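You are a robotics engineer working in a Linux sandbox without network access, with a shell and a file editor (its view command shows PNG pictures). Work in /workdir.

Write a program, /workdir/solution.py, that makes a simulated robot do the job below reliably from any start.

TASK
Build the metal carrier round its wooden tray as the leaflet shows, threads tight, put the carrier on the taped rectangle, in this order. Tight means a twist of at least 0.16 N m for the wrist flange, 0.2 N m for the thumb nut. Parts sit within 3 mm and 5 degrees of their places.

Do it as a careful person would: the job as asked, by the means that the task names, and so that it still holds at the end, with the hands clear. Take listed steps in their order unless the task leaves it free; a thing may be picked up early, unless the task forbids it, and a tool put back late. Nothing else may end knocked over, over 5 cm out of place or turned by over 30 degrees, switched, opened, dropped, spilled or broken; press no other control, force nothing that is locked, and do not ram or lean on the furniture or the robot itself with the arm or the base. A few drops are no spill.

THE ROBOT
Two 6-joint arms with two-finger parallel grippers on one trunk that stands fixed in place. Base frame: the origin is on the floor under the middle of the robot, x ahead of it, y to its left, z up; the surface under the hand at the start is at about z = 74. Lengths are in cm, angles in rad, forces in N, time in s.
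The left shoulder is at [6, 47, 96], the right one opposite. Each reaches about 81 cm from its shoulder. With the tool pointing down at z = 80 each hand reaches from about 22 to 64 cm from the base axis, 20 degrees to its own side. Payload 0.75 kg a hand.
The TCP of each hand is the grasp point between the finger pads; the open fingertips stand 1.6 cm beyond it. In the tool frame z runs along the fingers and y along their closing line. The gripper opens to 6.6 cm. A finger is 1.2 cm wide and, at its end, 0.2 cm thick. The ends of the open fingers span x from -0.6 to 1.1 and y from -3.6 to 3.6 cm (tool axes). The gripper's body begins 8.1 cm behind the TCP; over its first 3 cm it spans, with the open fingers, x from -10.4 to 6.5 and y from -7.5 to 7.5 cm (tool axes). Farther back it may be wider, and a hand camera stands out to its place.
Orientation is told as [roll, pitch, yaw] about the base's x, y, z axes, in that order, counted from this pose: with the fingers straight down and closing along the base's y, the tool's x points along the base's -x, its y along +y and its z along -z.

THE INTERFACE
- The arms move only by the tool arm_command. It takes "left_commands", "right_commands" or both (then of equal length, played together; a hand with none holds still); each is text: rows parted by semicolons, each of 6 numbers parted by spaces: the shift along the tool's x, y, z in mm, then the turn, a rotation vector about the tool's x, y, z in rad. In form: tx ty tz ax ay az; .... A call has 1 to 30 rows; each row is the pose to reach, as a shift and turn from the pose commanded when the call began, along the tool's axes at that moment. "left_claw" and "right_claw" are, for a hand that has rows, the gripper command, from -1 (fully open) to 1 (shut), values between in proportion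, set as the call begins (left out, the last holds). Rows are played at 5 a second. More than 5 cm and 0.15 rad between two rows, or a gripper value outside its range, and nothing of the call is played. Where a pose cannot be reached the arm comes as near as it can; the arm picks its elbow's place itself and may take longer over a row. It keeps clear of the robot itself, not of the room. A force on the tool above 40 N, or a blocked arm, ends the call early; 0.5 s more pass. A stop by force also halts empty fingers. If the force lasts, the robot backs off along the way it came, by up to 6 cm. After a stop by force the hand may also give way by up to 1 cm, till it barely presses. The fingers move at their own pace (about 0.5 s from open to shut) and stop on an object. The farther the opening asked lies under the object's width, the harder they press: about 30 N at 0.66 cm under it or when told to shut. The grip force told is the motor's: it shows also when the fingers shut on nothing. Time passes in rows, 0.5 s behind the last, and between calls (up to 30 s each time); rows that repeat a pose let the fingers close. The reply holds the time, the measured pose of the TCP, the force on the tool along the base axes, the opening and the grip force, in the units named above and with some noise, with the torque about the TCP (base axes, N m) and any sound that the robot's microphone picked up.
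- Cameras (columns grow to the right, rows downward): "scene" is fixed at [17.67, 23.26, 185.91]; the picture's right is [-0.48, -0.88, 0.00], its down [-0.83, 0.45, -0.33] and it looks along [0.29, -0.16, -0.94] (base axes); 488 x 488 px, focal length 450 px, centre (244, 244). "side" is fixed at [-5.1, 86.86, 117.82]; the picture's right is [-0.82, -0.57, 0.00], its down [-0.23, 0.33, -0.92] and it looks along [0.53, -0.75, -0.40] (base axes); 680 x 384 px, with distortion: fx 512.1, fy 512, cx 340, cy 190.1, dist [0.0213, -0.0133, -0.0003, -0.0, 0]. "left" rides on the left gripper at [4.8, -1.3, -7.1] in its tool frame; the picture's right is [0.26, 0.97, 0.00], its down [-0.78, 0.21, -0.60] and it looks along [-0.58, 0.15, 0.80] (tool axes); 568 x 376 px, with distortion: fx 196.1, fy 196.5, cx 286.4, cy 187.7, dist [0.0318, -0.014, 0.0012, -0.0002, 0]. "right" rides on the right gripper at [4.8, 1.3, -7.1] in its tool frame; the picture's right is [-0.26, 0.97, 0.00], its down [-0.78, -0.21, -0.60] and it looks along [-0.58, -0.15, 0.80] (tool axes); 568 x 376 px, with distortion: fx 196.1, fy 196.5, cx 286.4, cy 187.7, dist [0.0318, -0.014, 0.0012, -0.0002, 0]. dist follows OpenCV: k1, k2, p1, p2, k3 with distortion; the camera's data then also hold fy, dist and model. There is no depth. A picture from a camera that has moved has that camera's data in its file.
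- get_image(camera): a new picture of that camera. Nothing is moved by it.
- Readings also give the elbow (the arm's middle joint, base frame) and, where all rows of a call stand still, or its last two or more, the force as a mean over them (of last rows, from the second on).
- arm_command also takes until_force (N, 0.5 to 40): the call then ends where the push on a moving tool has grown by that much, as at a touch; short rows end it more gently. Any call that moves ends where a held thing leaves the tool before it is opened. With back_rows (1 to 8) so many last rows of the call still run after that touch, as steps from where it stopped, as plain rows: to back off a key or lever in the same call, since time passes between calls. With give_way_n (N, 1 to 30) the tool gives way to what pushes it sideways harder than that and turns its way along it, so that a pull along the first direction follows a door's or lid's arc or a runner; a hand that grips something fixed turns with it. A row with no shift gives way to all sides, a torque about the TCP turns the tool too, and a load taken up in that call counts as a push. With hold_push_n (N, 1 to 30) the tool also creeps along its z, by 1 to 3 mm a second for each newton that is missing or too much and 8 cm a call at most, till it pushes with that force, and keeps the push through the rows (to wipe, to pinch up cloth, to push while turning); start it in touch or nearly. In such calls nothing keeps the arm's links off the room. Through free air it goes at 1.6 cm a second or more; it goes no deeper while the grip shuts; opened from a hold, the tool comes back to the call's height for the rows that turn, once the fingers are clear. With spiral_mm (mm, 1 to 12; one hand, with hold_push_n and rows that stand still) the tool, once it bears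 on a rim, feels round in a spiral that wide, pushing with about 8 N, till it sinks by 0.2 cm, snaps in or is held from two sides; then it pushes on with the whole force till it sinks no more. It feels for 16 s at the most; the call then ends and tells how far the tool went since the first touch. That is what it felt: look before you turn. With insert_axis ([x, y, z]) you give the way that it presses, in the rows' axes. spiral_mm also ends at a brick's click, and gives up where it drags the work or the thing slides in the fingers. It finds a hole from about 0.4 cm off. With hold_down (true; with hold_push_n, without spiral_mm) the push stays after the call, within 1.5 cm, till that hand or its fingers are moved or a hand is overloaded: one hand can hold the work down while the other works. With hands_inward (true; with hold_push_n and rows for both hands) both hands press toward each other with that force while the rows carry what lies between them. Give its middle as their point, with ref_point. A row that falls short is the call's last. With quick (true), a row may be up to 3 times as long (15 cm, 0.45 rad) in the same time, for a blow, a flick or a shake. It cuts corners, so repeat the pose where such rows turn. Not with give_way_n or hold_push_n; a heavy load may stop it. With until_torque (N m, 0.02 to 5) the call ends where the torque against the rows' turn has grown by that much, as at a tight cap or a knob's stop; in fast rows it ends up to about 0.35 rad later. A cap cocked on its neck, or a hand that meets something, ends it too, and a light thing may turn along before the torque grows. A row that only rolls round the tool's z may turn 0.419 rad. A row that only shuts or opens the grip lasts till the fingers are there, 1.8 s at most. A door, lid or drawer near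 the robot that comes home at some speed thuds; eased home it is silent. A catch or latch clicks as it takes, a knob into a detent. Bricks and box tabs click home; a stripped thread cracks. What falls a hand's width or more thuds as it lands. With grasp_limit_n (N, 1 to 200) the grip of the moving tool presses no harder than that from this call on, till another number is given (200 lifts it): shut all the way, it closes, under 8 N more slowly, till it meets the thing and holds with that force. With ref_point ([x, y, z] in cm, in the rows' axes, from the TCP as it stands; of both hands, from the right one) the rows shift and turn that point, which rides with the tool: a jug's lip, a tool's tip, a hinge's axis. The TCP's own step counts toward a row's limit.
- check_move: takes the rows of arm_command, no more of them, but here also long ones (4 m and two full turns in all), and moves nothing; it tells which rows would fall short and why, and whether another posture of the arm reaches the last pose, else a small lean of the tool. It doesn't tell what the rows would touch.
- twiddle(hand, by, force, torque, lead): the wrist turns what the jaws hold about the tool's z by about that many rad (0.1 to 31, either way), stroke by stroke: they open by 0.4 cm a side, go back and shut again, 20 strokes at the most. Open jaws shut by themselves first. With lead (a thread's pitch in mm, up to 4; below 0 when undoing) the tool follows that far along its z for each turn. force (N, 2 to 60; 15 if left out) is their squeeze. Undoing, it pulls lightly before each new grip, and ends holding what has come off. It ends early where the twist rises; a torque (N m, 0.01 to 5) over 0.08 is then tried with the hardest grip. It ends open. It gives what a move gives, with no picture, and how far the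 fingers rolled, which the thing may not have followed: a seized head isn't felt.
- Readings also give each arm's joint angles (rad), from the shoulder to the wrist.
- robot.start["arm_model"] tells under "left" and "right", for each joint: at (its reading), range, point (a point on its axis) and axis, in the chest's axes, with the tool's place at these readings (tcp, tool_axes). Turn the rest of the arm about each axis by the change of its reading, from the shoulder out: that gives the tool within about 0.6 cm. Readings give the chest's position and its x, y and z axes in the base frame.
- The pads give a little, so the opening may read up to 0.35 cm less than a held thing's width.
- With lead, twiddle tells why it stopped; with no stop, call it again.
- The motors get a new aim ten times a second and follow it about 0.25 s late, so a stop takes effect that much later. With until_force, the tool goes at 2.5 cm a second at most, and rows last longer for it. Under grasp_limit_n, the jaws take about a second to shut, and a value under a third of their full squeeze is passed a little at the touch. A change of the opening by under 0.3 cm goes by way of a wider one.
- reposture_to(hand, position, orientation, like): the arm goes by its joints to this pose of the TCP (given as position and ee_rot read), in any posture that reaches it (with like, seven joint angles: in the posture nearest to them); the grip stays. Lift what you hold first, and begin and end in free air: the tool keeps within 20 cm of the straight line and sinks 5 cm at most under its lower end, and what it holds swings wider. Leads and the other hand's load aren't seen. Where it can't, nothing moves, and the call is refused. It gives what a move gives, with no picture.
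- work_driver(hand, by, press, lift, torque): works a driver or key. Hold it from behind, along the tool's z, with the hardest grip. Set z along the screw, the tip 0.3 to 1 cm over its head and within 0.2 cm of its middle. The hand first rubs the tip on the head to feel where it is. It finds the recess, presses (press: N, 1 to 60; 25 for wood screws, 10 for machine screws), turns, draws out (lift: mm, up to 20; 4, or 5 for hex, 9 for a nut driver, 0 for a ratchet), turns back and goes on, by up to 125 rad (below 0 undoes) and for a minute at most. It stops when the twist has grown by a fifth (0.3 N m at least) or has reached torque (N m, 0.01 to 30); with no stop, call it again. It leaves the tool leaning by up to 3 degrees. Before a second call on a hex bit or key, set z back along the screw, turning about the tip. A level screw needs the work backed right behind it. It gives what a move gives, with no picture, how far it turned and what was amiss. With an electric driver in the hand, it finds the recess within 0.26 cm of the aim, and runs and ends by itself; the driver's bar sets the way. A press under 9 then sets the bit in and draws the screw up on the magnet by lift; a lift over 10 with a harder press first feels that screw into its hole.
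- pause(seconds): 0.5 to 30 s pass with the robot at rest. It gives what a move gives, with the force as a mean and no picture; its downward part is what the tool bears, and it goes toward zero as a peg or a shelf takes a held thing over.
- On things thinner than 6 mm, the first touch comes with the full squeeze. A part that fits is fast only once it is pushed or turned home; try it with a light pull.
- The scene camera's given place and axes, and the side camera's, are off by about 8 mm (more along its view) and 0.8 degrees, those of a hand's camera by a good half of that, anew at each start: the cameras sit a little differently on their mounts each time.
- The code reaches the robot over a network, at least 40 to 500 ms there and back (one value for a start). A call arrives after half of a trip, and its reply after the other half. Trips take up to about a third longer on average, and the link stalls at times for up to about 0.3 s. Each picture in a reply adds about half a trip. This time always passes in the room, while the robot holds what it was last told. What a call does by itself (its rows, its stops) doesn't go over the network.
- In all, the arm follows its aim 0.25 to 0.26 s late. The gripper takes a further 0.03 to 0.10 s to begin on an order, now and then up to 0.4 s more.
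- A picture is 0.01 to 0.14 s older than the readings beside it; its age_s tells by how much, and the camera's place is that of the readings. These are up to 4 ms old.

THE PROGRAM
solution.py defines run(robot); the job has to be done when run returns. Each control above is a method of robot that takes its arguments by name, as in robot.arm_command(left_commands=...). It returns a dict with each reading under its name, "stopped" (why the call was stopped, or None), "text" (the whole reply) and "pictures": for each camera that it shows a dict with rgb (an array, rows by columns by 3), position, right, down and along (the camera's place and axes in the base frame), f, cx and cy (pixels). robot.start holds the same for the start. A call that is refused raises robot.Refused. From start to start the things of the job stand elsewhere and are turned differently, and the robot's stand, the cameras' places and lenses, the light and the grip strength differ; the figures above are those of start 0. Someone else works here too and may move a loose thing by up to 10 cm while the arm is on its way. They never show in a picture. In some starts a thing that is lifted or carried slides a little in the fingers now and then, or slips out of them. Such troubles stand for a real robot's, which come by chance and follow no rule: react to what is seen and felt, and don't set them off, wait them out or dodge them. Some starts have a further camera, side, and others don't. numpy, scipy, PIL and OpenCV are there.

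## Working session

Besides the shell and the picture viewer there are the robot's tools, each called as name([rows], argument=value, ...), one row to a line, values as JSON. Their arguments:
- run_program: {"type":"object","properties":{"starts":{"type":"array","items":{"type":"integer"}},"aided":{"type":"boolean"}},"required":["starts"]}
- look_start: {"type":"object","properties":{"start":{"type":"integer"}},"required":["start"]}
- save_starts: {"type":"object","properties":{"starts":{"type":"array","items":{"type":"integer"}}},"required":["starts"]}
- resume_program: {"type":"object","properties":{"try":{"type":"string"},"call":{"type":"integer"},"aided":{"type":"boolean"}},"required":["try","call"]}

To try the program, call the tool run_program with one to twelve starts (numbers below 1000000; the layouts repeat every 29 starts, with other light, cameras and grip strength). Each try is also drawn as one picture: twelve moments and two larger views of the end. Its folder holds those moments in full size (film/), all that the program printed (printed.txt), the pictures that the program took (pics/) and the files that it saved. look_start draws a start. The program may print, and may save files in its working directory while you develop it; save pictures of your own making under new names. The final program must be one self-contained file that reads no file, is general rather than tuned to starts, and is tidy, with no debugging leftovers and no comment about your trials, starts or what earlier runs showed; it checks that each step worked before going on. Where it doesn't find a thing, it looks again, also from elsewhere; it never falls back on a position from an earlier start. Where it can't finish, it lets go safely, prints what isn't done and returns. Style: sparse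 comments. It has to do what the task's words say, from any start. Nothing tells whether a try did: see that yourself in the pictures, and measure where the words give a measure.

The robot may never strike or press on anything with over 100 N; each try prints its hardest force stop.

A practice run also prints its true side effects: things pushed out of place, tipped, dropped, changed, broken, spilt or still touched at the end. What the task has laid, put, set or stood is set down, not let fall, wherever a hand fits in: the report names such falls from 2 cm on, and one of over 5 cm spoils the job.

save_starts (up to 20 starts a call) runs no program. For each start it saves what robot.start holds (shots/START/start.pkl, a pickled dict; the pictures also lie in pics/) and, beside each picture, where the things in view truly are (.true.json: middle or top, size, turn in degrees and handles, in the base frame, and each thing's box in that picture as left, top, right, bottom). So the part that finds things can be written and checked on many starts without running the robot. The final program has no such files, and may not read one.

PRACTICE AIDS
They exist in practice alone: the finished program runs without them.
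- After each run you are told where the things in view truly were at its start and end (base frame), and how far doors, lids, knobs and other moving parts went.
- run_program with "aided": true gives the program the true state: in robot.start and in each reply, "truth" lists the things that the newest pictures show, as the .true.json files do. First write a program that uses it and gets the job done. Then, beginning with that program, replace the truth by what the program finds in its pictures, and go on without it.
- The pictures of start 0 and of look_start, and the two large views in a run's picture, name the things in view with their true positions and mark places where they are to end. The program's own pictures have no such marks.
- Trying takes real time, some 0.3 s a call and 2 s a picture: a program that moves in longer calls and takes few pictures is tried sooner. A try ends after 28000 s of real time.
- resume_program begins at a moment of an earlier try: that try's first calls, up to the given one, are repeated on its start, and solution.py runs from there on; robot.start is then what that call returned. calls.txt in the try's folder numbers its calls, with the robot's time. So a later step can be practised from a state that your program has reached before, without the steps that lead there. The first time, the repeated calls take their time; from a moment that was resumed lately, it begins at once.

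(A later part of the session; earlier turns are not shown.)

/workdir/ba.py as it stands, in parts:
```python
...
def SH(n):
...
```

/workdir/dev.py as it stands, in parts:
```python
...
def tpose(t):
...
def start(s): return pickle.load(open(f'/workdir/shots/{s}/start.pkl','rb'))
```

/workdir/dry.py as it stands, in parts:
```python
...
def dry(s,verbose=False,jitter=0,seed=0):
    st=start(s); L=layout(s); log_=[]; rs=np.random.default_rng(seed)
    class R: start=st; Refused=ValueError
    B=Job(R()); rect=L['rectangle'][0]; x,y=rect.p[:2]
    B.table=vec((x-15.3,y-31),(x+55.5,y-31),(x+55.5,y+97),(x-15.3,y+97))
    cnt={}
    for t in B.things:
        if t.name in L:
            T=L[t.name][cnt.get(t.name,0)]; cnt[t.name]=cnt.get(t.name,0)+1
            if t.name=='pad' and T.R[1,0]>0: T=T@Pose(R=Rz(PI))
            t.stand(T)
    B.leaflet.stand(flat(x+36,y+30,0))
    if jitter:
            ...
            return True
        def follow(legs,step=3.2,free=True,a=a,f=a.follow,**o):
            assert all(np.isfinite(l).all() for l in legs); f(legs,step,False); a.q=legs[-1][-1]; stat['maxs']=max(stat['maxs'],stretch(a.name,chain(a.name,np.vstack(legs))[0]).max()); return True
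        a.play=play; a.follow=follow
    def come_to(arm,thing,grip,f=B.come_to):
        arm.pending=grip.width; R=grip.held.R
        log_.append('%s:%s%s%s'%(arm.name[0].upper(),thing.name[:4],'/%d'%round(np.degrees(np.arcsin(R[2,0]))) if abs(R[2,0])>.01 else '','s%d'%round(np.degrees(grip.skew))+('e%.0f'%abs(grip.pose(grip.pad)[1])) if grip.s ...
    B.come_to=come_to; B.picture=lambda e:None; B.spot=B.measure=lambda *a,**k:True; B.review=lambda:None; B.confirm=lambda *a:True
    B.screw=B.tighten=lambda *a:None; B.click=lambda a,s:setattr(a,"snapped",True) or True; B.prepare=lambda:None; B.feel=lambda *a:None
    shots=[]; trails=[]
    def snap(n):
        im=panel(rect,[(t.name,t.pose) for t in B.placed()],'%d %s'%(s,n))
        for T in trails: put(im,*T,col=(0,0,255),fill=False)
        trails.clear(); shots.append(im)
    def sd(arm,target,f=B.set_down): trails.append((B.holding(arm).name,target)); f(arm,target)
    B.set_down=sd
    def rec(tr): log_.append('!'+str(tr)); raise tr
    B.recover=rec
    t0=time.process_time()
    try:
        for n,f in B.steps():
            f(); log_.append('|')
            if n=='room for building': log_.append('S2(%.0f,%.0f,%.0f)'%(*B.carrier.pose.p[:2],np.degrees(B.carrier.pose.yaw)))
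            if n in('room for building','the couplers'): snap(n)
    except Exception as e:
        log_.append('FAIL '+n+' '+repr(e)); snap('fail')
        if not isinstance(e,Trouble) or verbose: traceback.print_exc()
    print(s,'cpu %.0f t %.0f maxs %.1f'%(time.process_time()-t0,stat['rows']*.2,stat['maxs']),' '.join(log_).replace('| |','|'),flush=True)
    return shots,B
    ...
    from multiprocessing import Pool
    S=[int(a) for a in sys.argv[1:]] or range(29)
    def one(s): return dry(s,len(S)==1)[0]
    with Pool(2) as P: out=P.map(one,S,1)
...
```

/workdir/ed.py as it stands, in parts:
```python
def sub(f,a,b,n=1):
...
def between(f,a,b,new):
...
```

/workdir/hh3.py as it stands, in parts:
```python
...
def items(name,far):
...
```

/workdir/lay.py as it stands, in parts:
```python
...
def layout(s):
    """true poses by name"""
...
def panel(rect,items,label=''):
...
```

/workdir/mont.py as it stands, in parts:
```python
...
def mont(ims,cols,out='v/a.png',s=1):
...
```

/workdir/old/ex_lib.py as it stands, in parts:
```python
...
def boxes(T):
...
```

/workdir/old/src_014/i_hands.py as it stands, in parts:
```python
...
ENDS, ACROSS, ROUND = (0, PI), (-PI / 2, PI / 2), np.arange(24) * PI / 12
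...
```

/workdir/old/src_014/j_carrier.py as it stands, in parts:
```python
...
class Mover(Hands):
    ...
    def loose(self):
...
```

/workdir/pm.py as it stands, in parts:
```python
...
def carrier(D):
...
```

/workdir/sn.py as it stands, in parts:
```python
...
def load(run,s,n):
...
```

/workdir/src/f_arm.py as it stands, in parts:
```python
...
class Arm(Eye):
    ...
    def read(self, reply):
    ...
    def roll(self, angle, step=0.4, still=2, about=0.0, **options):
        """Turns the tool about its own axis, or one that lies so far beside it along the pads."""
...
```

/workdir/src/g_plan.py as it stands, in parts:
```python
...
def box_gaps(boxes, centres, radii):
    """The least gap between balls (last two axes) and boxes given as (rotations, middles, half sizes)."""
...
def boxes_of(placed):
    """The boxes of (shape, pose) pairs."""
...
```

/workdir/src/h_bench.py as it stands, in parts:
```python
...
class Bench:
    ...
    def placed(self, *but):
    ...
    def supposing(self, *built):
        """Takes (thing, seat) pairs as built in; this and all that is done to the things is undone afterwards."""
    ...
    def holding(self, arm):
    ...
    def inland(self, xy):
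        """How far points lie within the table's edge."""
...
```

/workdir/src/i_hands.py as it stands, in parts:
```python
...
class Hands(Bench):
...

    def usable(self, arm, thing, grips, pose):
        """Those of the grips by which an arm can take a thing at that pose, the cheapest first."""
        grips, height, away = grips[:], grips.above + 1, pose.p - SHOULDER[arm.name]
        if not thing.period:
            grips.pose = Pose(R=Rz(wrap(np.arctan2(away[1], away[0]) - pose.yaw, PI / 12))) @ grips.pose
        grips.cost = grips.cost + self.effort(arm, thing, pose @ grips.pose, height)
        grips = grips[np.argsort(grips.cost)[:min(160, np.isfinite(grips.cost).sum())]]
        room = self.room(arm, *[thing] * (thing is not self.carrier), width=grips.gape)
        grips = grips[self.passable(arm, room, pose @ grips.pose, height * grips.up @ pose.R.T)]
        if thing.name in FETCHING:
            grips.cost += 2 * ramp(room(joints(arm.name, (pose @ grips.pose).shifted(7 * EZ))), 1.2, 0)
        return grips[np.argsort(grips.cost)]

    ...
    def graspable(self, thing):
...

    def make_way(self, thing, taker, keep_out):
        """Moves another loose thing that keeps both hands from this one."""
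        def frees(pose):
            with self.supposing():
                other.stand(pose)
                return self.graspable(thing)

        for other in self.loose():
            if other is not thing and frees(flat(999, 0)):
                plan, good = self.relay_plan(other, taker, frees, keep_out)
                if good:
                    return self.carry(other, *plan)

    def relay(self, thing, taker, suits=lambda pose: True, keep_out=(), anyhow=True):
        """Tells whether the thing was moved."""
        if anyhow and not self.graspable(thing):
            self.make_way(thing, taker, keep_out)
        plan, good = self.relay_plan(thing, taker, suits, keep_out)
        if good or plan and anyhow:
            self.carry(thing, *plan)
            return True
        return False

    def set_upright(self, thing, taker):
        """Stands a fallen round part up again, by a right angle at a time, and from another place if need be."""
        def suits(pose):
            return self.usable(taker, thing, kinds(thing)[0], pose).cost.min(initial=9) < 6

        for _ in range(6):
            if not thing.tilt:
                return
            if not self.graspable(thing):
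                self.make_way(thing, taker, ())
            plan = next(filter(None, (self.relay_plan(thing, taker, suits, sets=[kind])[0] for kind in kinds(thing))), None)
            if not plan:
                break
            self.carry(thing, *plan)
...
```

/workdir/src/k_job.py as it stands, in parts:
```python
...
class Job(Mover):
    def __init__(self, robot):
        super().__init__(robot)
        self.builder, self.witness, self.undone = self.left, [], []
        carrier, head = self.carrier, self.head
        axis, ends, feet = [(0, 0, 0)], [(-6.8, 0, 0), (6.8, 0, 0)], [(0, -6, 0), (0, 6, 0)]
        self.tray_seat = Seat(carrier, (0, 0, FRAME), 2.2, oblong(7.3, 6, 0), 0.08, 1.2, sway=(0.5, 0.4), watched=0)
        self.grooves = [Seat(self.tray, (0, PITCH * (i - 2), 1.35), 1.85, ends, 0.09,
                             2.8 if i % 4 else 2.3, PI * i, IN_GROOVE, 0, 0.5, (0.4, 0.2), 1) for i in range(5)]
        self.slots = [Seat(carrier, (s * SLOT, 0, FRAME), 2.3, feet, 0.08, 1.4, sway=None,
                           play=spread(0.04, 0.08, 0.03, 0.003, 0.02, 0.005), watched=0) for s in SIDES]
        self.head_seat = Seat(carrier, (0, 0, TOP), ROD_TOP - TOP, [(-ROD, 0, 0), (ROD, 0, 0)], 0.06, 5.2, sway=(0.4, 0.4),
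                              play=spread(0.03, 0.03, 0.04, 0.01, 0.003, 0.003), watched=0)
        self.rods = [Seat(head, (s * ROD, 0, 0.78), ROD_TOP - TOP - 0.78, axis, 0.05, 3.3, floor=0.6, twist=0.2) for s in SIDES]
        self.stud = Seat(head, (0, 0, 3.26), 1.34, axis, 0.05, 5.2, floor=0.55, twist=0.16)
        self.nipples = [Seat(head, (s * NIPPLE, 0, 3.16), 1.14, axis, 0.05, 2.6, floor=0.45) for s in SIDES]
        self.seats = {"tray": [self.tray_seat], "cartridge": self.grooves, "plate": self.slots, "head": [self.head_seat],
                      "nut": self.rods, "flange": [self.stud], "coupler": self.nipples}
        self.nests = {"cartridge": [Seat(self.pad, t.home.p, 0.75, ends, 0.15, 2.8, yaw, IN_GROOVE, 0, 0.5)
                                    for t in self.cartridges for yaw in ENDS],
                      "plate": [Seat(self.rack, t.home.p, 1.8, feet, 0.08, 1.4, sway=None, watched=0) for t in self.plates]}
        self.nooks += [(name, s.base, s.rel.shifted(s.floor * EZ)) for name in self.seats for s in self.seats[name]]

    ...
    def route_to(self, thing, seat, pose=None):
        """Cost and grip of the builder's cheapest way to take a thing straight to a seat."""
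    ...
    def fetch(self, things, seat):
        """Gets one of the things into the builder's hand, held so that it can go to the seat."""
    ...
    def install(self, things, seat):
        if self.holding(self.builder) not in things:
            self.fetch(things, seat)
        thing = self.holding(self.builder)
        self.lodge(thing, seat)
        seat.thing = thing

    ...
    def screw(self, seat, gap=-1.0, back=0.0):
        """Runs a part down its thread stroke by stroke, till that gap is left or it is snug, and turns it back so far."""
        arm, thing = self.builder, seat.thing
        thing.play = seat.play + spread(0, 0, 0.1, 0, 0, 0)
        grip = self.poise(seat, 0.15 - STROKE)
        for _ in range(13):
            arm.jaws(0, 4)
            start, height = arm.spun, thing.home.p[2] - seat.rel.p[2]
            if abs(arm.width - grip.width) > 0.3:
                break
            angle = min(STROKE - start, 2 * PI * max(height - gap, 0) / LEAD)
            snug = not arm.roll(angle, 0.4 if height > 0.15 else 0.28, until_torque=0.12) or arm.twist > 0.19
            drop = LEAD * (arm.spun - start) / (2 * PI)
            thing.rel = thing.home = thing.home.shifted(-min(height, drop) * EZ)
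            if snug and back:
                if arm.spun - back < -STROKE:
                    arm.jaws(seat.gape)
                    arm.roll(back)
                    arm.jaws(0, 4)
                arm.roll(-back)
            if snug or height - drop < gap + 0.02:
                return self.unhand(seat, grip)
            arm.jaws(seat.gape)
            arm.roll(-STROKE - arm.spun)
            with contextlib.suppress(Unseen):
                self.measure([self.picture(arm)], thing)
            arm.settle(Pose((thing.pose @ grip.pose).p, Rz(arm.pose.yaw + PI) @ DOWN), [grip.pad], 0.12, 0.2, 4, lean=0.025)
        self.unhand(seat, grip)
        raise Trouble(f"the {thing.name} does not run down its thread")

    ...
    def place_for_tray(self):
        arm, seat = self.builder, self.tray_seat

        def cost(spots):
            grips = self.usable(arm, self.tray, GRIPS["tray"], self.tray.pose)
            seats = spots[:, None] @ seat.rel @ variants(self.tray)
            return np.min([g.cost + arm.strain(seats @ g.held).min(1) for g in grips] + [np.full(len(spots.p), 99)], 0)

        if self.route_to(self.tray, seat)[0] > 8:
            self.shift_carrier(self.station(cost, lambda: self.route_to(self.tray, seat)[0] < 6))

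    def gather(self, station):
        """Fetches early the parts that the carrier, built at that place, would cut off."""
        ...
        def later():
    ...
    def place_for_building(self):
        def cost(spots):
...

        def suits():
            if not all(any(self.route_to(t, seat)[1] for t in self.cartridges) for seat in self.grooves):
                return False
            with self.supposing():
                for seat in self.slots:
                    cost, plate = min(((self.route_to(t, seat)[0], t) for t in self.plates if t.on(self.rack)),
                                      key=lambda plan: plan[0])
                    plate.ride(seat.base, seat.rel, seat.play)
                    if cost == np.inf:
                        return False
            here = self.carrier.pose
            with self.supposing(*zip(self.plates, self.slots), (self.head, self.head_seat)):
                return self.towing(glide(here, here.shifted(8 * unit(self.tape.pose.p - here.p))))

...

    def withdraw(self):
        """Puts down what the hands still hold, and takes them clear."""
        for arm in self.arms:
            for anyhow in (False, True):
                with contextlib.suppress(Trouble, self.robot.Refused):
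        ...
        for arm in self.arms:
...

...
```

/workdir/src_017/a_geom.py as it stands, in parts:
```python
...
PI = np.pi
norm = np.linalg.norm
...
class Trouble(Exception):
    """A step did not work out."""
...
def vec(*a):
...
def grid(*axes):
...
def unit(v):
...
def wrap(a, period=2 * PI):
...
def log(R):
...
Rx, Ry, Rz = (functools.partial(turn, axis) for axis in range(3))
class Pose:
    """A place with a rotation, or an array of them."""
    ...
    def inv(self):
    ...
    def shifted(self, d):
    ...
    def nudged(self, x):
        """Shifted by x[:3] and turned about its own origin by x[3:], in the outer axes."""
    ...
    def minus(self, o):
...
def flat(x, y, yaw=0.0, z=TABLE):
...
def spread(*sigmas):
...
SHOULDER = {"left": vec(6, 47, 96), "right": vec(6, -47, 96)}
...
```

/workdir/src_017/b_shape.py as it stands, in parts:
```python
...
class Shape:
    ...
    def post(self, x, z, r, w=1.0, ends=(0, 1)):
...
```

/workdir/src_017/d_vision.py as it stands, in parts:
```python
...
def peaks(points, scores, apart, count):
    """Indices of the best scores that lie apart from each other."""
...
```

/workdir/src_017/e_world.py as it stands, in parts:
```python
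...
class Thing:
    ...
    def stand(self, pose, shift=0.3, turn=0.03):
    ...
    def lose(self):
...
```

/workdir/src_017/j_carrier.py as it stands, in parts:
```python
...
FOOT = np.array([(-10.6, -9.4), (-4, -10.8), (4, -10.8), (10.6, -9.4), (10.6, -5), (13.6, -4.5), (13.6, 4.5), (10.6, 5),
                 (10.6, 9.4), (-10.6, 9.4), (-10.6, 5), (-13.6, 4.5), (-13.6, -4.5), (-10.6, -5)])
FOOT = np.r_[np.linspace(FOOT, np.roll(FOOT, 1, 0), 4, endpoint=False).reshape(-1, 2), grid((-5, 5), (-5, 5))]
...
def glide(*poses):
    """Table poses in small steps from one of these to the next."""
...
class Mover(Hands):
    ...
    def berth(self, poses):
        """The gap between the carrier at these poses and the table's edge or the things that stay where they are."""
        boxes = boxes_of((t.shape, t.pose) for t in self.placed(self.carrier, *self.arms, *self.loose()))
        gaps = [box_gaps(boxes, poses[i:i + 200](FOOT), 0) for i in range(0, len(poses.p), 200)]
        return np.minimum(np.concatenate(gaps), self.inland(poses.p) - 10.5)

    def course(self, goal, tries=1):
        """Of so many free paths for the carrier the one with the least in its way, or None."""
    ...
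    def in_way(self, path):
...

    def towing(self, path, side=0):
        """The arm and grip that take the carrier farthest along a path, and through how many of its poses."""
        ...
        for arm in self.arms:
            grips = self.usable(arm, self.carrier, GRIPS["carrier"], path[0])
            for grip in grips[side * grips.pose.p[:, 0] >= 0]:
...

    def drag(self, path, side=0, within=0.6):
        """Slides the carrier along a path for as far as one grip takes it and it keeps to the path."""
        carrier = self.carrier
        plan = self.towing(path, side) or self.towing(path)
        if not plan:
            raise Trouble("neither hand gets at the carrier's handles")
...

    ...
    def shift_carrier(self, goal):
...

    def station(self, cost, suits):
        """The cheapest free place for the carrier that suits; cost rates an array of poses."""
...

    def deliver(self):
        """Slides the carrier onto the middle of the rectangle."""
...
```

```bash
cd /workdir; cat > q4.py <<'E'
from lay import *
import glob,re
for s in range(11):
    A,B=layout(s),layout(s+29)
    print(s,[ (np.round(B[n][0].p[:2]-A[n][0].p[:2],1).tolist(), round(np.degrees(wrap(B[n][0].yaw-A[n][0].yaw)))) for n in ('rectangle','carrier','tray') if A[n] and B[n]])
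print([np.round(layout(s)['rectangle'][0].p[:2]).tolist() for s in range(40)])
for f in sorted(glob.glob('runs/018_start*')):
    s=int(f.split('start')[1]); d=pickle.load(open(f+'/data.pkl','rb')); r=[t for t in d['calls'][0][2]['truth'] if 'rect' in t['name']]
    if r: print(s,np.round(tpose(r[0]).p[:2]-layout(s%29)['rectangle'][0].p[:2],1),end=' ')
E
python q4.py; cat build.py; ls dv; cat dv/e8.py
```

```text
0 [([0.0, 0.0], 0), ([0.0, 0.0], 0), ([-0.1, 0.0], 0)]
1 [([0.0, 0.0], 0), ([0.0, 0.0], 0), ([0.0, 0.0], 0)]
2 [([0.0, 0.0], 0), ([0.0, 0.0], 0), ([0.0, 0.0], 0)]
3 [([0.0, 0.0], 0), ([0.0, 0.0], 0), ([0.0, 0.0], 0)]
4 [([0.0, 0.0], 0), ([0.0, 0.0], 0), ([0.0, 0.0], 0)]
5 [([0.0, 0.0], 0), ([0.0, 0.0], 0), ([0.0, 0.0], 0)]
6 [([0.0, 0.0], 0), ([0.0, 0.0], 0), ([0.0, 0.0], 0)]
7 [([0.0, 0.0], 0), ([0.0, 0.0], 0), ([0.0, 0.0], 0)]
8 [([0.0, 0.0], 0), ([0.0, 0.0], 0), ([0.0, 0.0], 0)]
9 [([0.0, 0.0], 0), ([0.0, 0.0], 0), ([0.0, 0.1], 0)]
10 [([0.0, 0.0], 0), ([0.0, 0.0], 0)]
import sys,glob
s=''.join(open(f).read() for f in sorted(glob.glob('/workdir/src/[a-l]_*.py')))
if len(sys.argv)>1: s+=open('/workdir/dv/hooks.py').read()+open('/workdir/dv/log.py').read()+open('/workdir/dv/%s.py'%sys.argv[1]).read()+'\n\ndef run(robot):\n    devrun(main,robot)\n'
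compile(s,'solution.py','exec'); open('/workdir/solution.py','w').write(s); print(len(s.split('\n')),'lines')
e3.py
e4.py
e5.py
e6.py
e7.py
e8.py
e9.py
hooks.py
log.py
def rec(B,trouble,f=Job.recover):
    D.cpu+=1
    if D.cpu>12 or D.t>2700: say('* TROUBLE',trouble); raise RuntimeError('stop')
    f(B,trouble)
Job.recover=rec
def main(robot):
    B=Job(robot); D.B=B
    try: play_steps(B); B.withdraw(); say('* END',B.undone)
    finally: snap(B)Traceback (most recent call last):
  File "/workdir/q4.py", line 6, in <module>
    print([np.round(layout(s)['rectangle'][0].p[:2]).tolist() for s in range(40)])
                    ~~~~~~~~~~~~~~~~~~~~~~^^^
IndexError: list index out of range
```

```bash
cd /workdir; sed -n 1,91p src/g_plan.py; sed -n 1,58p src/f_arm.py; cat ed.py
```

```text
# ---------------------------------------------------------------- keeping clear

def box_gaps(boxes, centres, radii):
    """The least gap between balls (last two axes) and boxes given as (rotations, middles, half sizes)."""
    R, middle, half = boxes
    flat_centres = centres.reshape(-1, 3)
    lo, hi = flat_centres.min(0) - 7, flat_centres.max(0) + 7
    extent = (np.abs(R) @ half[..., None])[..., 0]
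    near = np.all((middle + extent > lo) & (middle - extent < hi), 1)
    if not near.any():
        return np.full(centres.shape[:-2], 9.0)
    R, middle, half = (a[near].astype(np.float32) for a in boxes)
    local = flat_centres.astype(np.float32) @ R.transpose(1, 2, 0).reshape(3, -1)
    d = np.abs(local.reshape(-1, 3, len(R)) - np.einsum("bi,bij->jb", middle, R)) - half.T
    gap = np.sqrt(np.square(np.maximum(d, 0)).sum(1)) + np.minimum(d.max(1), 0)
    return (gap.min(1).reshape(centres.shape[:-1]) - radii).min(-1)


def boxes_of(placed):
    """The boxes of (shape, pose) pairs."""
    placed = [(s.boxes, T) for s, T in placed if len(s.boxes)]
    return (np.concatenate([np.zeros((0, 3, 3))] + [np.tile(T.R, (len(b), 1, 1)) for b, T in placed]),
            np.concatenate([np.zeros((0, 3))] + [T(b[:, 0]) for b, T in placed]),
            np.concatenate([np.zeros((0, 3))] + [b[:, 1] for b, T in placed]))


def arm_balls(hand, q, width, load=()):
    """Centres and radii of the balls that cover forearm, hand and load at these joint angles."""
    balls = np.vstack([hand_balls(hand, round(width, 1)), *load])
    tool, _, points = chain(hand, q)
    elbow, wrist = points[..., 2:3, :], points[..., 3:4, :]
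    fore = wrist + vec(0.15, 0.35, 0.55, 0.8)[:, None] * (elbow - wrist)
    return np.concatenate([tool(balls[:, :3]), fore], -2), np.r_[balls[:, 3], [3.6] * 4]


def stand_shape():
    S = Shape()
    S.bulk((-30, 17.5), (-65, 65), (40, 84))
    for s in SIDES:
        S.bulk((-4, 15), (s * 37, s * 57), (84, 100))
    return S


def route(hand, start, goal, room, margin):
    """Joint angles to go by from start to goal; room(q) gives the gap to everything."""
    weights = vec(50, 50, 35, 14, 18, 9)
    ends = np.array([start, goal])
    tools = chain(hand, ends)[0][:, None]
    shafts = joints(hand, tools.shifted(np.arange(0, 15, 1.5)[:, None] * EZ))
    gaps = room(shafts.reshape(-1, 6)).reshape(2, -1)
    open_up = np.minimum.accumulate(gaps, 1) > np.minimum(gaps[:, :1], margin) - 0.2
    shafts, tight = shafts[open_up], gaps[open_up] - 0.2

    def clear(q):
        away = norm((q[:, None] - shafts) * weights, axis=2)
        return room(q) >= np.minimum((tight + slope * away).min(1), margin * min(1, 0.6 + 5 * slope))

    def run(a, b):
        return np.linspace(a, b, 3 + int(norm((b - a) * weights) / 1.6))

    steps = np.r_[grid([0], [0], (2, 5, 9, 13, 17, 21, 26)), grid((-9, 0, 9), (-9, 0, 9), (1.5, 10, 20))]
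    ladder = Pose(tools.p + steps @ Rz(tools.yaw[:, 0]).swapaxes(1, 2), tools.R)
    ladder = joints(hand, ladder[stretch(hand, ladder) < 58.5])
    ladder = ladder[np.all((ladder > LOW) & (ladder < HIGH), 1)]
    for count, wide, slope in ((0, 0, 0.15), (20, 0.6, 0.15), (50, 1.0, 0.08), *[(150, 1.4, 0.03)] * 3):
        nodes = start + np.clip(rng.uniform(-0.35, 1.35, (count, 1)), 0, 1) * (goal - start)
        d = wide * rng.normal(size=(count, 6)) * (0.15, 0.3, 0.2, 0.1, 0.08, 0.3) * rng.uniform(0.2, 1.3, (count, 1))
        d[:, 1] = -np.abs(d[:, 1])
        d[:, 4] -= (d[:, 1] + d[:, 2]) * np.cos(nodes[:, 3])
        nodes = np.r_[ladder, np.clip(nodes + d, np.minimum(LOW + 0.1, ends.min(0)), np.maximum(HIGH - 0.1, ends.max(0)))]
        nodes = np.r_[ends, nodes[clear(nodes)]] if count else ends
        cost, good = norm((nodes[:, None] - nodes) * weights, axis=2) + 5, set()
        for _ in range(2 + 5 * count):
            before = dijkstra(cost, indices=1, return_predecessors=True)[1]
            if before[0] < 0:
                break
            path = [0]
            while path[-1] != 1:
                path.append(before[path[-1]])
            for a, b in zip(path, path[1:]):
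                if (a, b) not in good and not clear(run(nodes[a], nodes[b])).all():
                    near = np.exp(-np.square(norm((nodes[[a, b], None] - nodes) * weights, axis=2) / 10))
                    cost += 6 * (np.outer(*near) + np.outer(*near[::-1])) * (cost > 0)
                    cost[a, b] = cost[b, a] = 0
                    break
                good.add((a, b))
            else:
                return [run(nodes[a], nodes[b]) for a, b in zip(path, path[1:])]
    return None


# ---------------------------------------------------------------- the arms

LOW = vec(-1.7, -1.2, 0.55, -1.6, 0.14, -2.93)
HIGH = vec(1.9, 1.205, 2.7, 1.6, 1.95, 2.93)
OPEN, HEAVY, STRENGTH = 6.6, 2.0, 1.85
STIFFNESS = vec(np.inf, 16000, 40000, np.inf, 5000, np.inf)
SUBSETS = grid(*[(0, 1)] * 6)[1:]


class Arm(Eye):
    """An arm with its hand camera; x[:6] are the errors of its joint readings."""
    DOUBT = vec(0.012, 0.012, 0.015, 0.05, 0.05, 0.08, 0.4, 0.45, 0.45, 0.006, 0.006, 0.006)

    def __init__(self, robot, name):
        at = vec(4.805, SIGN[name] * 1.272, -7.087)
        super().__init__(name, Pose(at, Rz(np.arctan2(at[1], at[0])) @ Ry(-0.6393) @ Rz(PI / 2)))
        self.robot, self.snapped, self.biases = robot, False, [np.zeros(6)]
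        self.read(robot.start)
        self.biases = []
        self.angles_of(View(robot.start["pictures"].get(name) or robot.get_image(camera=name)["pictures"][name]))
        self.load, self.stick, self.unsure = 0.0, np.zeros(6), spread(*[0] * 6, 0.0005, 0.002, *[0.001] * 4)
        self.guess_aim(chain(name, self.q + self.lead(self.q, 0))[0], 0.15)

    def read(self, reply):
        roll, pitch, yaw = reply[self.name + "_ee_rot"]
        self.raw = Pose(reply[self.name + "_position"], Rz(yaw) @ Ry(pitch) @ Rx(roll) @ DOWN)
        self.told = self.raw.nudged(np.median(self.biases, 0))
        self.q, self.width = joints(self.name, self.told), reply[self.name + "_gripper_width"]
        self.reply, self.squeeze = reply, reply[self.name + "_finger_force"]
        self.twist = -self.told.R[:, 2] @ reply[self.name + "_moment"]
        sounds = reply.get("heard") or ""
        self.snapped = (self.snapped or "snap" in sounds or "click" in sounds) and "pop" not in sounds

    def angles_of(self, view):
        """The joint readings behind a picture. The tool's pose is read with a bias that the camera's place lacks."""
        self.told = view.told @ self.mount.inv
        self.q = joints(self.name, self.told)
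        self.biases = self.biases[-20:] + [self.told.minus(self.raw)]
        return self.q

    def camera(self, q):
        tool, axes, points = chain(self.name, q + self.x[:6])
        cam = tool @ self.mount.nudged(self.x[6:])
        return cam, np.c_[np.c_[np.cross(axes, cam.p - points), axes].T, both(tool.R)]

    @property
    def angles(self):
        return self.q + self.x[:6]

    @property
    def pose(self):
        return chain(self.name, self.angles)[0]

    def radius(self, T):
        return norm((T.p - SHOULDER[self.name])[..., :2], axis=-1)

def sub(f,a,b,n=1):
    f='/workdir/'+f; s=open(f).read(); assert a in s,(f,a); assert n==0 or s.count(a)==1,('many',f,a); open(f,'w').write(s.replace(a,b))
def between(f,a,b,new):
    f='/workdir/'+f; s=open(f).read(); i=s.index(a); j=s.index(b,i+1) if b else len(s); open(f,'w').write(s[:i]+new+s[j:])
```

```bash
cd /workdir; rm -rf src_018; cp -r src src_018; cat > p_.py <<'E'
from ed import *
K,J,I='src/k_job.py','src/j_carrier.py','src/i_hands.py'
sub(K,'''            snug = not arm.roll(angle, 0.4 if height > 0.15 else 0.28, until_torque=0.12) or arm.twist > 0.19
''','''            snug = not arm.roll(angle, 0.4 if height > last else pace, until_torque=0.12) or arm.twist > 0.19
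''')
sub(K,'''        arm, thing = self.builder, seat.thing
        thing.play = seat.play + spread(0, 0, 0.1, 0, 0, 0)
''','''        arm, thing = self.builder, seat.thing
        last, pace = (0.3, 0.21) if seat is self.stud else (0.15, 0.28)
        thing.play = seat.play + spread(0, 0, 0.1, 0, 0, 0)
''')
sub(I,'''    def usable(self, arm, thing, grips, pose):''','''    def usable(self, arm, thing, grips, pose, gap=-0.03):''')
sub(I,'''height * grips.up @ pose.R.T)]''','''height * grips.up @ pose.R.T, gap)]''')
sub(J,'''    def towing(self, path, side=0):''','''    def towing(self, path, side=0, gap=-0.03):''')
sub(J,'''GRIPS["carrier"], path[0])''','''GRIPS["carrier"], path[0], gap)''')
sub(J,'''        plan = self.towing(path, side) or self.towing(path)
''','''        plan = self.towing(path, side) or self.towing(path) or self.towing(path, 0, -0.45) or self.towing(path, 0, -0.9)
''')
sub(J,'''self.inland(poses.p) - 10.5)''','''0.4 * (self.inland(poses.p) - 8))''')
between(J,'    def station(self','    def deliver','''    def make_way(self, thing, taker, keep_out):
        """Where no loose thing is to blame, slides the carrier off; the step then begins anew."""
        super().make_way(thing, taker, keep_out)
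        here = self.carrier.pose
        for far, bearing in grid((7, 12, 18), ROUND[::2])[:0 if keep_out or self.graspable(thing) else None]:
            path = glide(here, here.shifted(far * Rz(bearing)[:, 0]))
            if self.berth(path).min() > min(0.8, self.berth(path[:1])[0] - 0.2) and not self.in_way(path[6:]):
                with self.supposing():
                    self.carrier.stand(path[-1])
                    frees = self.graspable(thing)
                plan = frees and self.towing(path)
                if plan and plan[2] == len(path.p):
                    self.drag(path)
                    raise Trouble(f"the carrier was in the way of the {thing.name}")

    def station(self, cost, suits):
        """The cheapest free place for the carrier that suits, asking less each time; cost rates an array of poses."""
        now = self.carrier.pose
        for ease in (0.0, 0.5, 0.9, 1.2):
            spots = flat(*(grid(np.arange(26, 66, 1.5), np.arange(-45, 46, 1.5), now.yaw + np.arange(-7, 8) * PI / 12)
                           + ease * vec(1, 1, 0.2)).T)
            price = cost(spots) + 0.03 * norm(spots.p - now.p, axis=1) + 0.8 * np.abs(wrap(spots.yaw - now.yaw))
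            spots, price = spots[np.isfinite(price)], price[np.isfinite(price)]
            gap = self.berth(spots)
            price = np.where(gap > 1.2 - 0.8 * ease, price + np.maximum(3.5 - gap, 0), np.inf)
            for i in peaks(np.c_[spots.p, 12 * spots.R[:, :2, 0]], -price, 2.5 - ease, 40):
                if self.course(spots[i]) is not None:
                    with self.supposing():
                        for thing in self.in_way(spots[i][None]):
                            thing.lose()
                        self.carrier.stand(spots[i])
                        if suits(ease):
                            return spots[i]
        raise Trouble("there is no place to build the carrier")

''')
sub(K,'''lambda: self.route_to(self.tray, seat)[0] < 6))''','''lambda ease: self.route_to(self.tray, seat)[0] < 6 + 8 * ease))''')
sub(K,'''        def suits():
''','''        def suits(ease):
''')
between(K,'''            here = self.carrier.pose
            with self.supposing(*zip(self.plates''','    def withdraw','''            here = self.carrier.pose @ Pose(R=Rz(vec(0, -0.2, 0.06) * (ease < 0.8)))
            with self.supposing(*zip(self.plates, self.slots), (self.head, self.head_seat)):
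                for pose in here:
                    self.carrier.stand(pose)
                    if not self.towing(glide(pose, pose.shifted(8 * unit(self.tape.pose.p - pose.p)))):
                        return False
            return True

        self.move_in(self.station(cost, suits))

    def move_in(self, station):
        self.gather(station)
        self.shift_carrier(station)
        self.post = self.carrier.pose
        self.gather(self.post)

''')
sub(K,'''self.builder, self.witness, self.undone = self.left, [], []''','''self.builder, self.witness, self.post, self.undone = self.left, [], None, []''')
sub(K,'''        if self.holding(self.builder) not in things:
            self.fetch(things, seat)
''','''        if self.holding(self.builder) not in things:
            if self.post and norm(self.post.minus(self.carrier.pose) * (1, 1, 0, 0, 0, 9)) > 4.5:
                self.move_in(self.post)
            self.fetch(things, seat)
''')
E
python p_.py; grep -n "class Pose" -A62 src/a_geom.py | grep -n "def \|class"; cat > gen.py <<'E'
# synthetic layouts drawn from the statistics of the 29 real ones
from lay import *
REAL=[layout(s) for s in range(29)]
def gap(a,A,b,Bp):
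    S=ba.SH(a); lo=(S.boxes[:,0]-S.boxes[:,1]).min(0); hi=(S.boxes[:,0]+S.boxes[:,1]).max(0)
    pts=grid(np.linspace(lo[0],hi[0],9),np.linspace(lo[1],hi[1],9),[.2])
    S=ba.SH(b); lo=(S.boxes[:,0]-S.boxes[:,1]).min(0); hi=(S.boxes[:,0]+S.boxes[:,1]).max(0)
    d=np.abs(Bp.inv(A(pts))-(lo+hi)/2)[:,:2]-(hi-lo)[:2]/2
    return norm(np.maximum(d,0),axis=1).min()
N=('carrier','tray','pad','rack','head','flange','nut','coupler')
def synth(seed):
    rs=np.random.default_rng(seed); ok=[L for L in REAL if L['rectangle']]
    rect=ok[rs.integers(len(ok))]['rectangle'][0]; rect=flat(*(rect.p[:2]+rs.uniform(-1,1,2)),rect.yaw)
    while 1:
        L={'rectangle':[rect]}; placed=[]
        for n in N:
            for _ in range(1+(n in('nut','coupler'))):
                for t in range(60):
                    M=ok[rs.integers(len(ok))]
                    if not M.get(n): continue
                    T=M[n][rs.integers(len(M[n]))]; T=flat(*(T.p[:2]-M['rectangle'][0].p[:2]+rect.p[:2]+rs.uniform(-1.5,1.5,2)),T.yaw+rs.uniform(-.1,.1))
                    if min(norm((T.p-s)[:2]) for s in SHOULDER.values())<(73.3 if n in N[4:] else 99) and all(min(gap(n,T,m,U),gap(m,U,n,T))>MIN.get((n,m),2) for m,U in placed): break
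                else: break
                placed.append((n,T)); L.setdefault(n,[]).append(T)
            else: continue
            break
        else: return L
MIN={}
for L in REAL:
    for i,n in enumerate(N):
        for m in N[:i+1]:
            for T in L.get(n,[]):
                for U in L.get(m,[]):
                    if T is not U: MIN[n,m]=min(MIN.get((n,m),4),gap(n,T,m,U),gap(m,U,n,T))
if __name__=='__main__':
    print({k:round(float(v),1) for k,v in MIN.items()})
    for n in N:
        P=np.array([np.r_[T.p[:2]-L['rectangle'][0].p[:2],np.degrees(T.yaw)] for L in REAL if L['rectangle'] for T in L.get(n,[])]); print(n,P.min(0).round(),P.max(0).round())
    P=np.array([L['rectangle'][0].p[:2] for L in REAL if L['rectangle']]); print(P.min(0),P.max(0))
    mont([panel(L['rectangle'][0],[(n,T) for n in L for T in L[n]],i) for i,L in enumerate(map(synth,range(12)))],4)
E
python gen.py
```

```text
1:81:class Pose:
4:84-    def __init__(self, p=(0, 0, 0), R=I3):
10:90-    def __matmul__(self, o):
13:93-    def __call__(self, pts):
17:97-    def __getitem__(self, i):
21:101-    def inv(self):
26:106-    def yaw(self):
29:109-    def shifted(self, d):
32:112-    def nudged(self, x):
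36:116-    def minus(self, o):
40:120-def flat(x, y, yaw=0.0, z=TABLE):
44:124-def both(R):
49:129-def lever(d):
56:136-def turned(cov, R):
60:140-def spread(*sigmas):
{('tray', 'carrier'): 1.7, ('pad', 'carrier'): 4.0, ('pad', 'tray'): 1.6, ('rack', 'carrier'): 4.0, ('rack', 'tray'): 2.5, ('rack', 'pad'): 2.1, ('head', 'carrier'): 3.2, ('head', 'tray'): 4.0, ('head', 'pad'): 4.0, ('head', 'rack'): 4.0, ('flange', 'carrier'): 2.0, ('flange', 'tray'): 1.7, ('flange', 'pad'): 4.0, ('flange', 'rack'): 1.9, ('flange', 'head'): 4.0, ('nut', 'carrier'): 2.2, ('nut', 'tray'): 2.2, ('nut', 'pad'): 4.0, ('nut', 'rack'): 4.0, ('nut', 'head'): 4.0, ('nut', 'flange'): 4.0, ('nut', 'nut'): 4.0, ('coupler', 'carrier'): 2.6, ('coupler', 'tray'): 3.0, ('coupler', 'pad'): 4.0, ('coupler', 'rack'): 2.9, ('coupler', 'head'): 3.0, ('coupler', 'flange'): 2.3, ('coupler', 'nut'): 3.8, ('coupler', 'coupler'): 4.0}
carrier [  -2.    5. -179.] [ 15.  35. 176.]
tray [  -5.   49. -102.] [  4.  60. 119.]
pad [-6. 74. 66.] [  0.  80. 105.]
rack [ 13.  58. -32.] [26. 74. 32.]
head [ -11.  -13. -121.] [ 30.  23. 159.]
flange [  -7.   18. -168.] [ 38.  82. 170.]
nut [ -15.    1. -178.] [ 28.  59. 174.]
coupler [ -13.    8. -179.] [ 33.  82. 171.]
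[ 37.5 -43.5] [ 47.5 -28.5]
```

View /workdir/v/a.png

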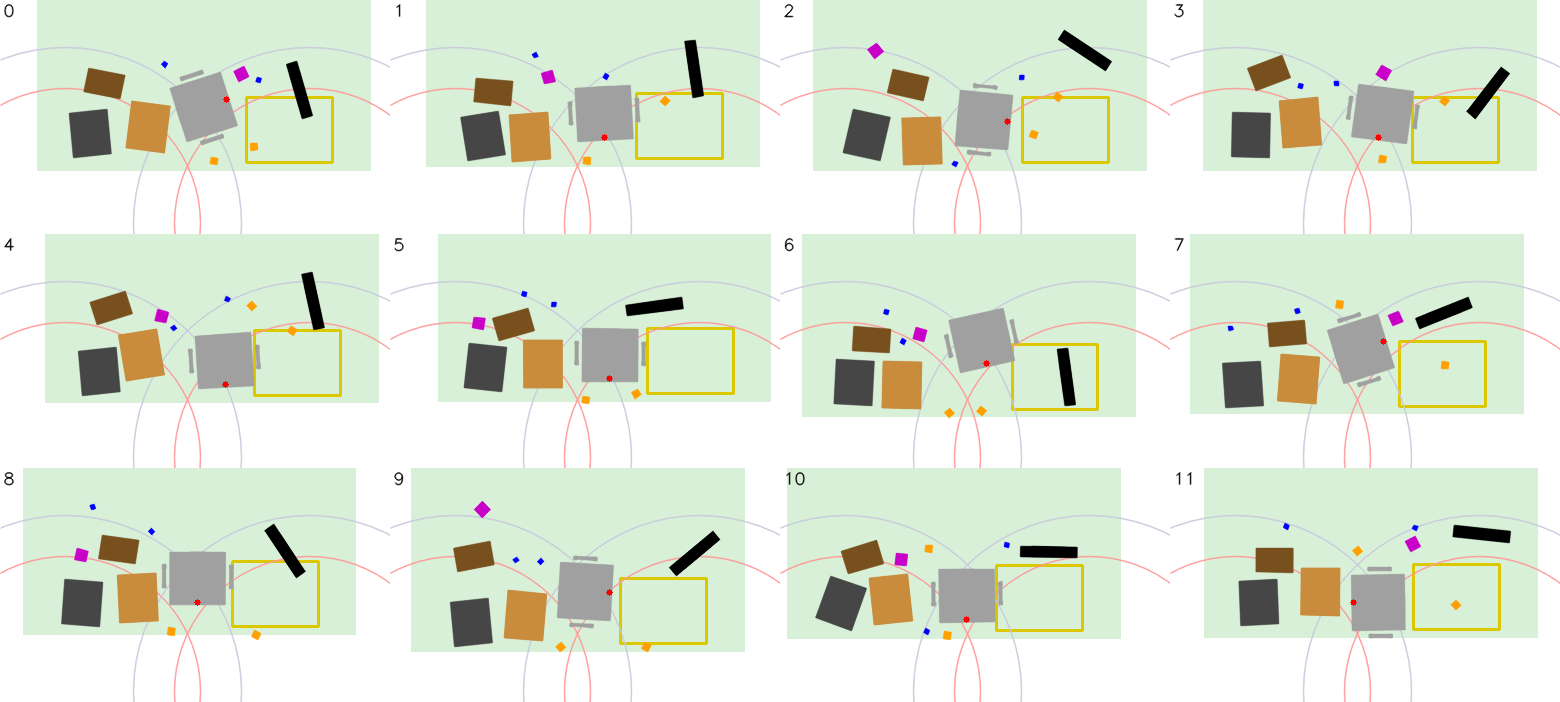

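```bash
cd /workdir; cat > p_.py <<'E'
from ed import *
sub('dry.py',"st=start(s); L=layout(s); log_=[]; rs=np.random.default_rng(seed)","st=start(s%40); L=layout(s) if s<1000 else __import__('gen').synth(s); log_=[]; rs=np.random.default_rng(s); jitter=s>=1000 and s%2")
sub('dry.py',"B.table=vec((x-15.3,y-31),(x+55.5,y-31),(x+55.5,y+97),(x-15.3,y+97))","e=rs.uniform(0,1.3); B.table=vec((x-15.3+e,y-31),(x+55.5,y-31),(x+55.5,y+97),(x-15.3+e,y+97))")
sub('dry.py',"B.screw=B.tighten=lambda *a:None;","B.screw=lambda *a:None; B.tighten=lambda seat:seat is B.stud and B.carrier.stand(B.carrier.pose@Pose(R=Rz(-rs.uniform(0,.55)**2)));")
sub('dry.py',"    def rec(tr): log_.append('!'+str(tr)); raise tr","""    def drag(path,side=0,within=.6,f=B.drag):
        f(path,side,within)
        if within>.5: B.carrier.stand(B.carrier.pose.nudged(rs.normal(size=6)*(.3,.3,0,0,0,.03)))
    B.drag=drag
    def rec(tr):
        log_.append('!'+str(tr))
        if sum(l[0]=='!' for l in log_)>3: raise RuntimeError(str(tr))""")
sub('dry.py',"if not isinstance(e,Trouble) or verbose","if not isinstance(e,(Trouble,RuntimeError)) or verbose")
sub('dry.py',"S=[int(a) for a in sys.argv[1:]] or range(29)","S=[i for a in sys.argv[1:] for i in range(int(a.split('-')[0]),int(a.split('-')[-1])+1)] or range(29)")
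sub('dry.py',"return dry(s,len(S)==1)[0]","return dry(s,len(S)==1)[0][-2:]")
E
python p_.py; (time python dry.py 1000-1039 > dry_syn.txt 2>&1) 2>&1 | grep real; grep -c . dry_syn.txt; grep -a "!\|FAIL\|Error" dry_syn.txt | sed -E 's/ [LR]:(cart|plat)[^ ]*//g' | cut -c1-420
```

```text
real	4m36.039s
40
```

```bash
cd /workdir; head -3 dry_syn.txt | cut -c1-500; cat > q2.py <<'E'
from sn import *
B=load(18,67,89); B.post=None
B.move_in=lambda s:print('move in',s.p,np.degrees(s.yaw))
t0=time.time(); B.place_for_building(); print(time.time()-t0)
B=load(18,68,1039)
B.drag=lambda path,*a:print('drag',path[0].p,path[-1].p)
t=[c for c in B.couplers if c.mark][0]
try: B.make_way(t,B.left,())
except Trouble as e: print(e)
B=load(18,44,941); here=B.carrier.pose
path=glide(here,here.shifted(8*unit(B.tape.pose.p-here.p)))
for g in (-.03,-.45,-.9):
    p=B.towing(path,0,g); print(g,p and (p[0].name,np.degrees(p[1].skew),p[1].pose.p,p[2],len(path.p)))
E
python q2.py; cp -r src /tmp/src_bg; mkdir -p /tmp/bg && cd /tmp/bg && sed 's#/workdir/src/#/tmp/src_bg/#' /workdir/dev.py > dev.py && cp /workdir/{dry,lay,gen,ba,tr,mont}.py . && mkdir -p v && ln -sfn /workdir/shots shots && (nohup python dry.py 1040-1139 > /workdir/dry_syn2.txt 2>&1 &)
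```

```text
1000 cpu 12 t 747 maxs 57.6 | L:tray/-45(2) | L:flan/-30(1) L:coup/35(1) L:carr/-15(1) | S2(47,25,-112) L:cart(0) L:cart(0) L:cart/-15(0) L:cart(0) L:cart(0) | L:plat/-30s12e2(9) L:plat/-30s29e2(15) | R:head/48(15) L:head/-15(0) | R:nut/25(1) L:nut(0) R:nut/25(0) L:nut(0) | L:flan(0) | L:coup(0) L:coup/48(4) L:coup(0) | R:carr(2) |
1001 cpu 11 t 774 maxs 58.3 | L:tray(0) | L:carr/15(5) | S2(39,20,76) L:cart(0) L:cart(0) L:cart/-15(0) L:cart(0) L:cart(0) | L:plat/15(1) L:plat/30(1) | R:head(0) L:head(0) | L:nut/35(1) L:nut(0) R:nut(0) L:nut(0) | R:flan/-30(1) L:flan(0) | R:coup/48(4) L:coup(0) R:coup(0) L:coup(0) | R:carr/15(1) |
1003 cpu 11 t 719 maxs 57.7 | L:tray/30(1) | L:coup(0) L:nut/15(0) R:carr(1) | S2(39,16,-124) L:cart/-30(1) L:cart(0) L:cart/-15(0) L:cart(0) L:cart(0) | L:plat(1) L:plat(1) | R:head/15(3) L:head/-15(0) | L:nut(0) R:nut(0) L:nut(0) | L:flan/-30(1) L:flan(0) | L:coup(0) L:coup/-30(1) L:coup(0) | R:carr/30(2) |
move in [44.  13.5 74. ] -134.57288657224993
0.540217399597168
drag [41.185 16.163 74.   ] [44.685 22.225 74.   ]
the carrier was in the way of the coupler
-0.03 None
-0.45 ('left', np.float64(-7.0), array([-12.913,   2.41 ,   5.578]), np.int64(13), 13)
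-0.9 ('left', np.float64(18.0), array([-12.966,  -2.367,   5.68 ]), np.int64(13), 13)
```

```bash
cd /workdir; cat > p_.py <<'E'
from ed import *
J='src/j_carrier.py'
sub(J,'''        boxes = boxes_of((t.shape, t.pose) for t in self.placed(self.carrier, *self.arms, *self.loose()))
        gaps = [box_gaps(boxes, poses[i:i + 200](FOOT), 0) for i in range(0, len(poses.p), 200)]
''','''        R, middle, half = boxes_of((t.shape, t.pose) for t in self.placed(self.carrier, *self.arms, *self.loose()))
        gaps = [box_gaps((R, middle, half + 5 * np.abs(R[:, 2])), poses[i:i + 200](FOOT), 0) for i in range(0, len(poses.p), 200)]
''')
E
python p_.py; python q2.py; cat > q5.py <<'E'
from sn import *
B=load(18,68,1039); print(B.berth(B.carrier.pose[None]))
E
python q5.py
```

```text
move in [44.  13.5 74. ] -134.57288657224993
1.4965033531188965
drag [41.185 16.163 74.   ] [35.123 19.663 74.   ]
the carrier was in the way of the coupler
-0.03 None
-0.45 ('left', np.float64(-7.0), array([-12.913,   2.41 ,   5.578]), np.int64(13), 13)
-0.9 ('left', np.float64(18.0), array([-12.966,  -2.367,   5.68 ]), np.int64(13), 13)
[-0.297]
```

```bash
cd /workdir; cat > q6.py <<'E'
import pickle,re,glob,numpy as np
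for f in sorted(glob.glob('runs/01[4578]_start*')+glob.glob('runs/009_start*')):
    L=open(f+'/log.txt',errors='replace').read()
    for m in re.finditer(r'\[(\d+) [^\n]*TROUBLE the (\w+) has slipped',L):
        d=pickle.load(open(f+'/data.pkl','rb')); n=int(m[1]); name=m[2]
        t0=[int(x) for x in re.findall(r'\[(\d+) [^\n]*\* take ',L[:m.start()])][-1]
        k=next((i for i in range(n,t0,-1) if d['calls'][i-1][0]=='arm_command' and 'left the tool' in d['calls'][i-1][2]['text']),None)
        if k is None: print(f,name,'no stop'); continue
        r=d['calls'][k-1][2]; h='left' if 'left_commands' in d['calls'][k-1][1] else 'right'
        g=max(i for i in range(t0,k) if d['calls'][i-1][1].get(h+'_claw')==1); rg=d['calls'][g-1][2]
        p=np.array(r[h+'_position']); pg=np.array(rg[h+'_position']); later=d['calls'][min(n+3,len(d['calls']))-1][2]
        T0=min([t for t in rg['truth'] if name in t['name']],key=lambda t:np.linalg.norm(t['centre']-pg))
        T=[t for t in later['truth'] if name in t['name']]; T=min(T,key=lambda t:np.linalg.norm((t['centre']-p)[:2])) if T else {}
        print(f[5:],name,'take#',L[:m.start()].count('* take '),'dt %.1f'%(r['time']-rg['time']),'moved',np.round(p-pg,1),r['stopped'][:18],'from',np.round(T0['centre']),'to',np.round(T.get('centre',[0])),T.get('tilt'))
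E
python q6.py; grep -c . dry_syn2.txt;  grep -a "!\|FAIL\|Error" dry_syn2.txt | sed -E 's/ [LR]:(cart|plat)[^ ]*//g' | cut -c1-420
```

```text
009_start10 cartridge take# 9 dt 2.7 moved [-0.1 -0.1  2.8] stopped in row 11  from [36. 16. 76.] to [36. 16. 76.] 91
009_start23 tray take# 1 dt 7.1 moved [-1.4 -0.6 16.7] stopped in row 9 ( from [38. 19. 75.] to [40. 18. 75.] 0
014_start12 cartridge take# 4 dt 3.1 moved [ 0.1 -0.   4. ] stopped in row 10  from [39. 42. 75.] to [39. 42. 75.] 91
runs/014_start14 plate no stop
014_start16 cartridge take# 6 dt 6.9 moved [ 7.3 -8.5 20.9] stopped in row 12  from [32. 41. 75.] to [40. 42. 75.] 90
014_start4 plate take# 9 dt 2.9 moved [-0.1  0.2  4.4] stopped in row 11  from [65. 44. 83.] to [65. 46. 82.] 0
runs/014_start6 cartridge no stop
015_start10 flange take# 18 dt 5.7 moved [-10.3   3.2   5.4] stopped in row 10  from [74. 33. 76.] to [67. 35. 76.] 67
015_start12 cartridge take# 7 dt 2.9 moved [0.1 0.  3.8] stopped in row 10  from [35. 42. 75.] to [35. 42. 75.] 91
015_start12 nut take# 13 dt 3.1 moved [ 0.1 -0.   3.8] stopped in row 11  from [47. 29. 75.] to [47. 29. 75.] 0
015_start16 cartridge take# 3 dt 6.2 moved [ 0.6 -6.5 17.9] stopped in row 10  from [42. 39. 75.] to [42. 37. 75.] 91
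015_start20 flange take# 15 dt 5.5 moved [ 0.8 -0.1 17.2] stopped in row 9 ( from [62. 11. 76.] to [70. 14. 76.] 180
017_start17 head take# 9 dt 6.0 moved [-9.4 15.1  4.2] stopped in row 11  from [ 61. -28.  76.] to [ 58. -22.  76.] 0
runs/017_start21 tray no stop
runs/017_start22 cartridge no stop
017_start32 nut take# 2 dt 5.5 moved [-3.1 14.9  3.4] stopped in row 11  from [39.  9. 75.] to [40. 12. 75.] 180
017_start32 nut take# 3 dt 5.7 moved [-2.9  3.7  5.9] stopped in row 12  from [40. 12. 75.] to [47. 21. 75.] 180
018_start44 cartridge take# 10 dt 7.0 moved [  4.8 -12.8   4.5] stopped in row 16  from [33. 30. 75.] to [38. 13. 76.] 91
018_start60 flange take# 16 dt 3.9 moved [ 0.3 -0.   4.5] stopped in row 12  from [66. 16. 76.] to [66. 14. 76.] 67
018_start62 plate take# 9 dt 3.6 moved [0.  0.1 4.3] stopped in row 11  from [65. 44. 82.] to [54. 42. 76.] 98
018_start63 nut take# 4 dt 2.6 moved [-0.  -0.1  3.4] stopped in row 11  from [40.  8. 75.] to [40.  8. 75.] 0
runs/018_start63 cartridge no stop
24
```

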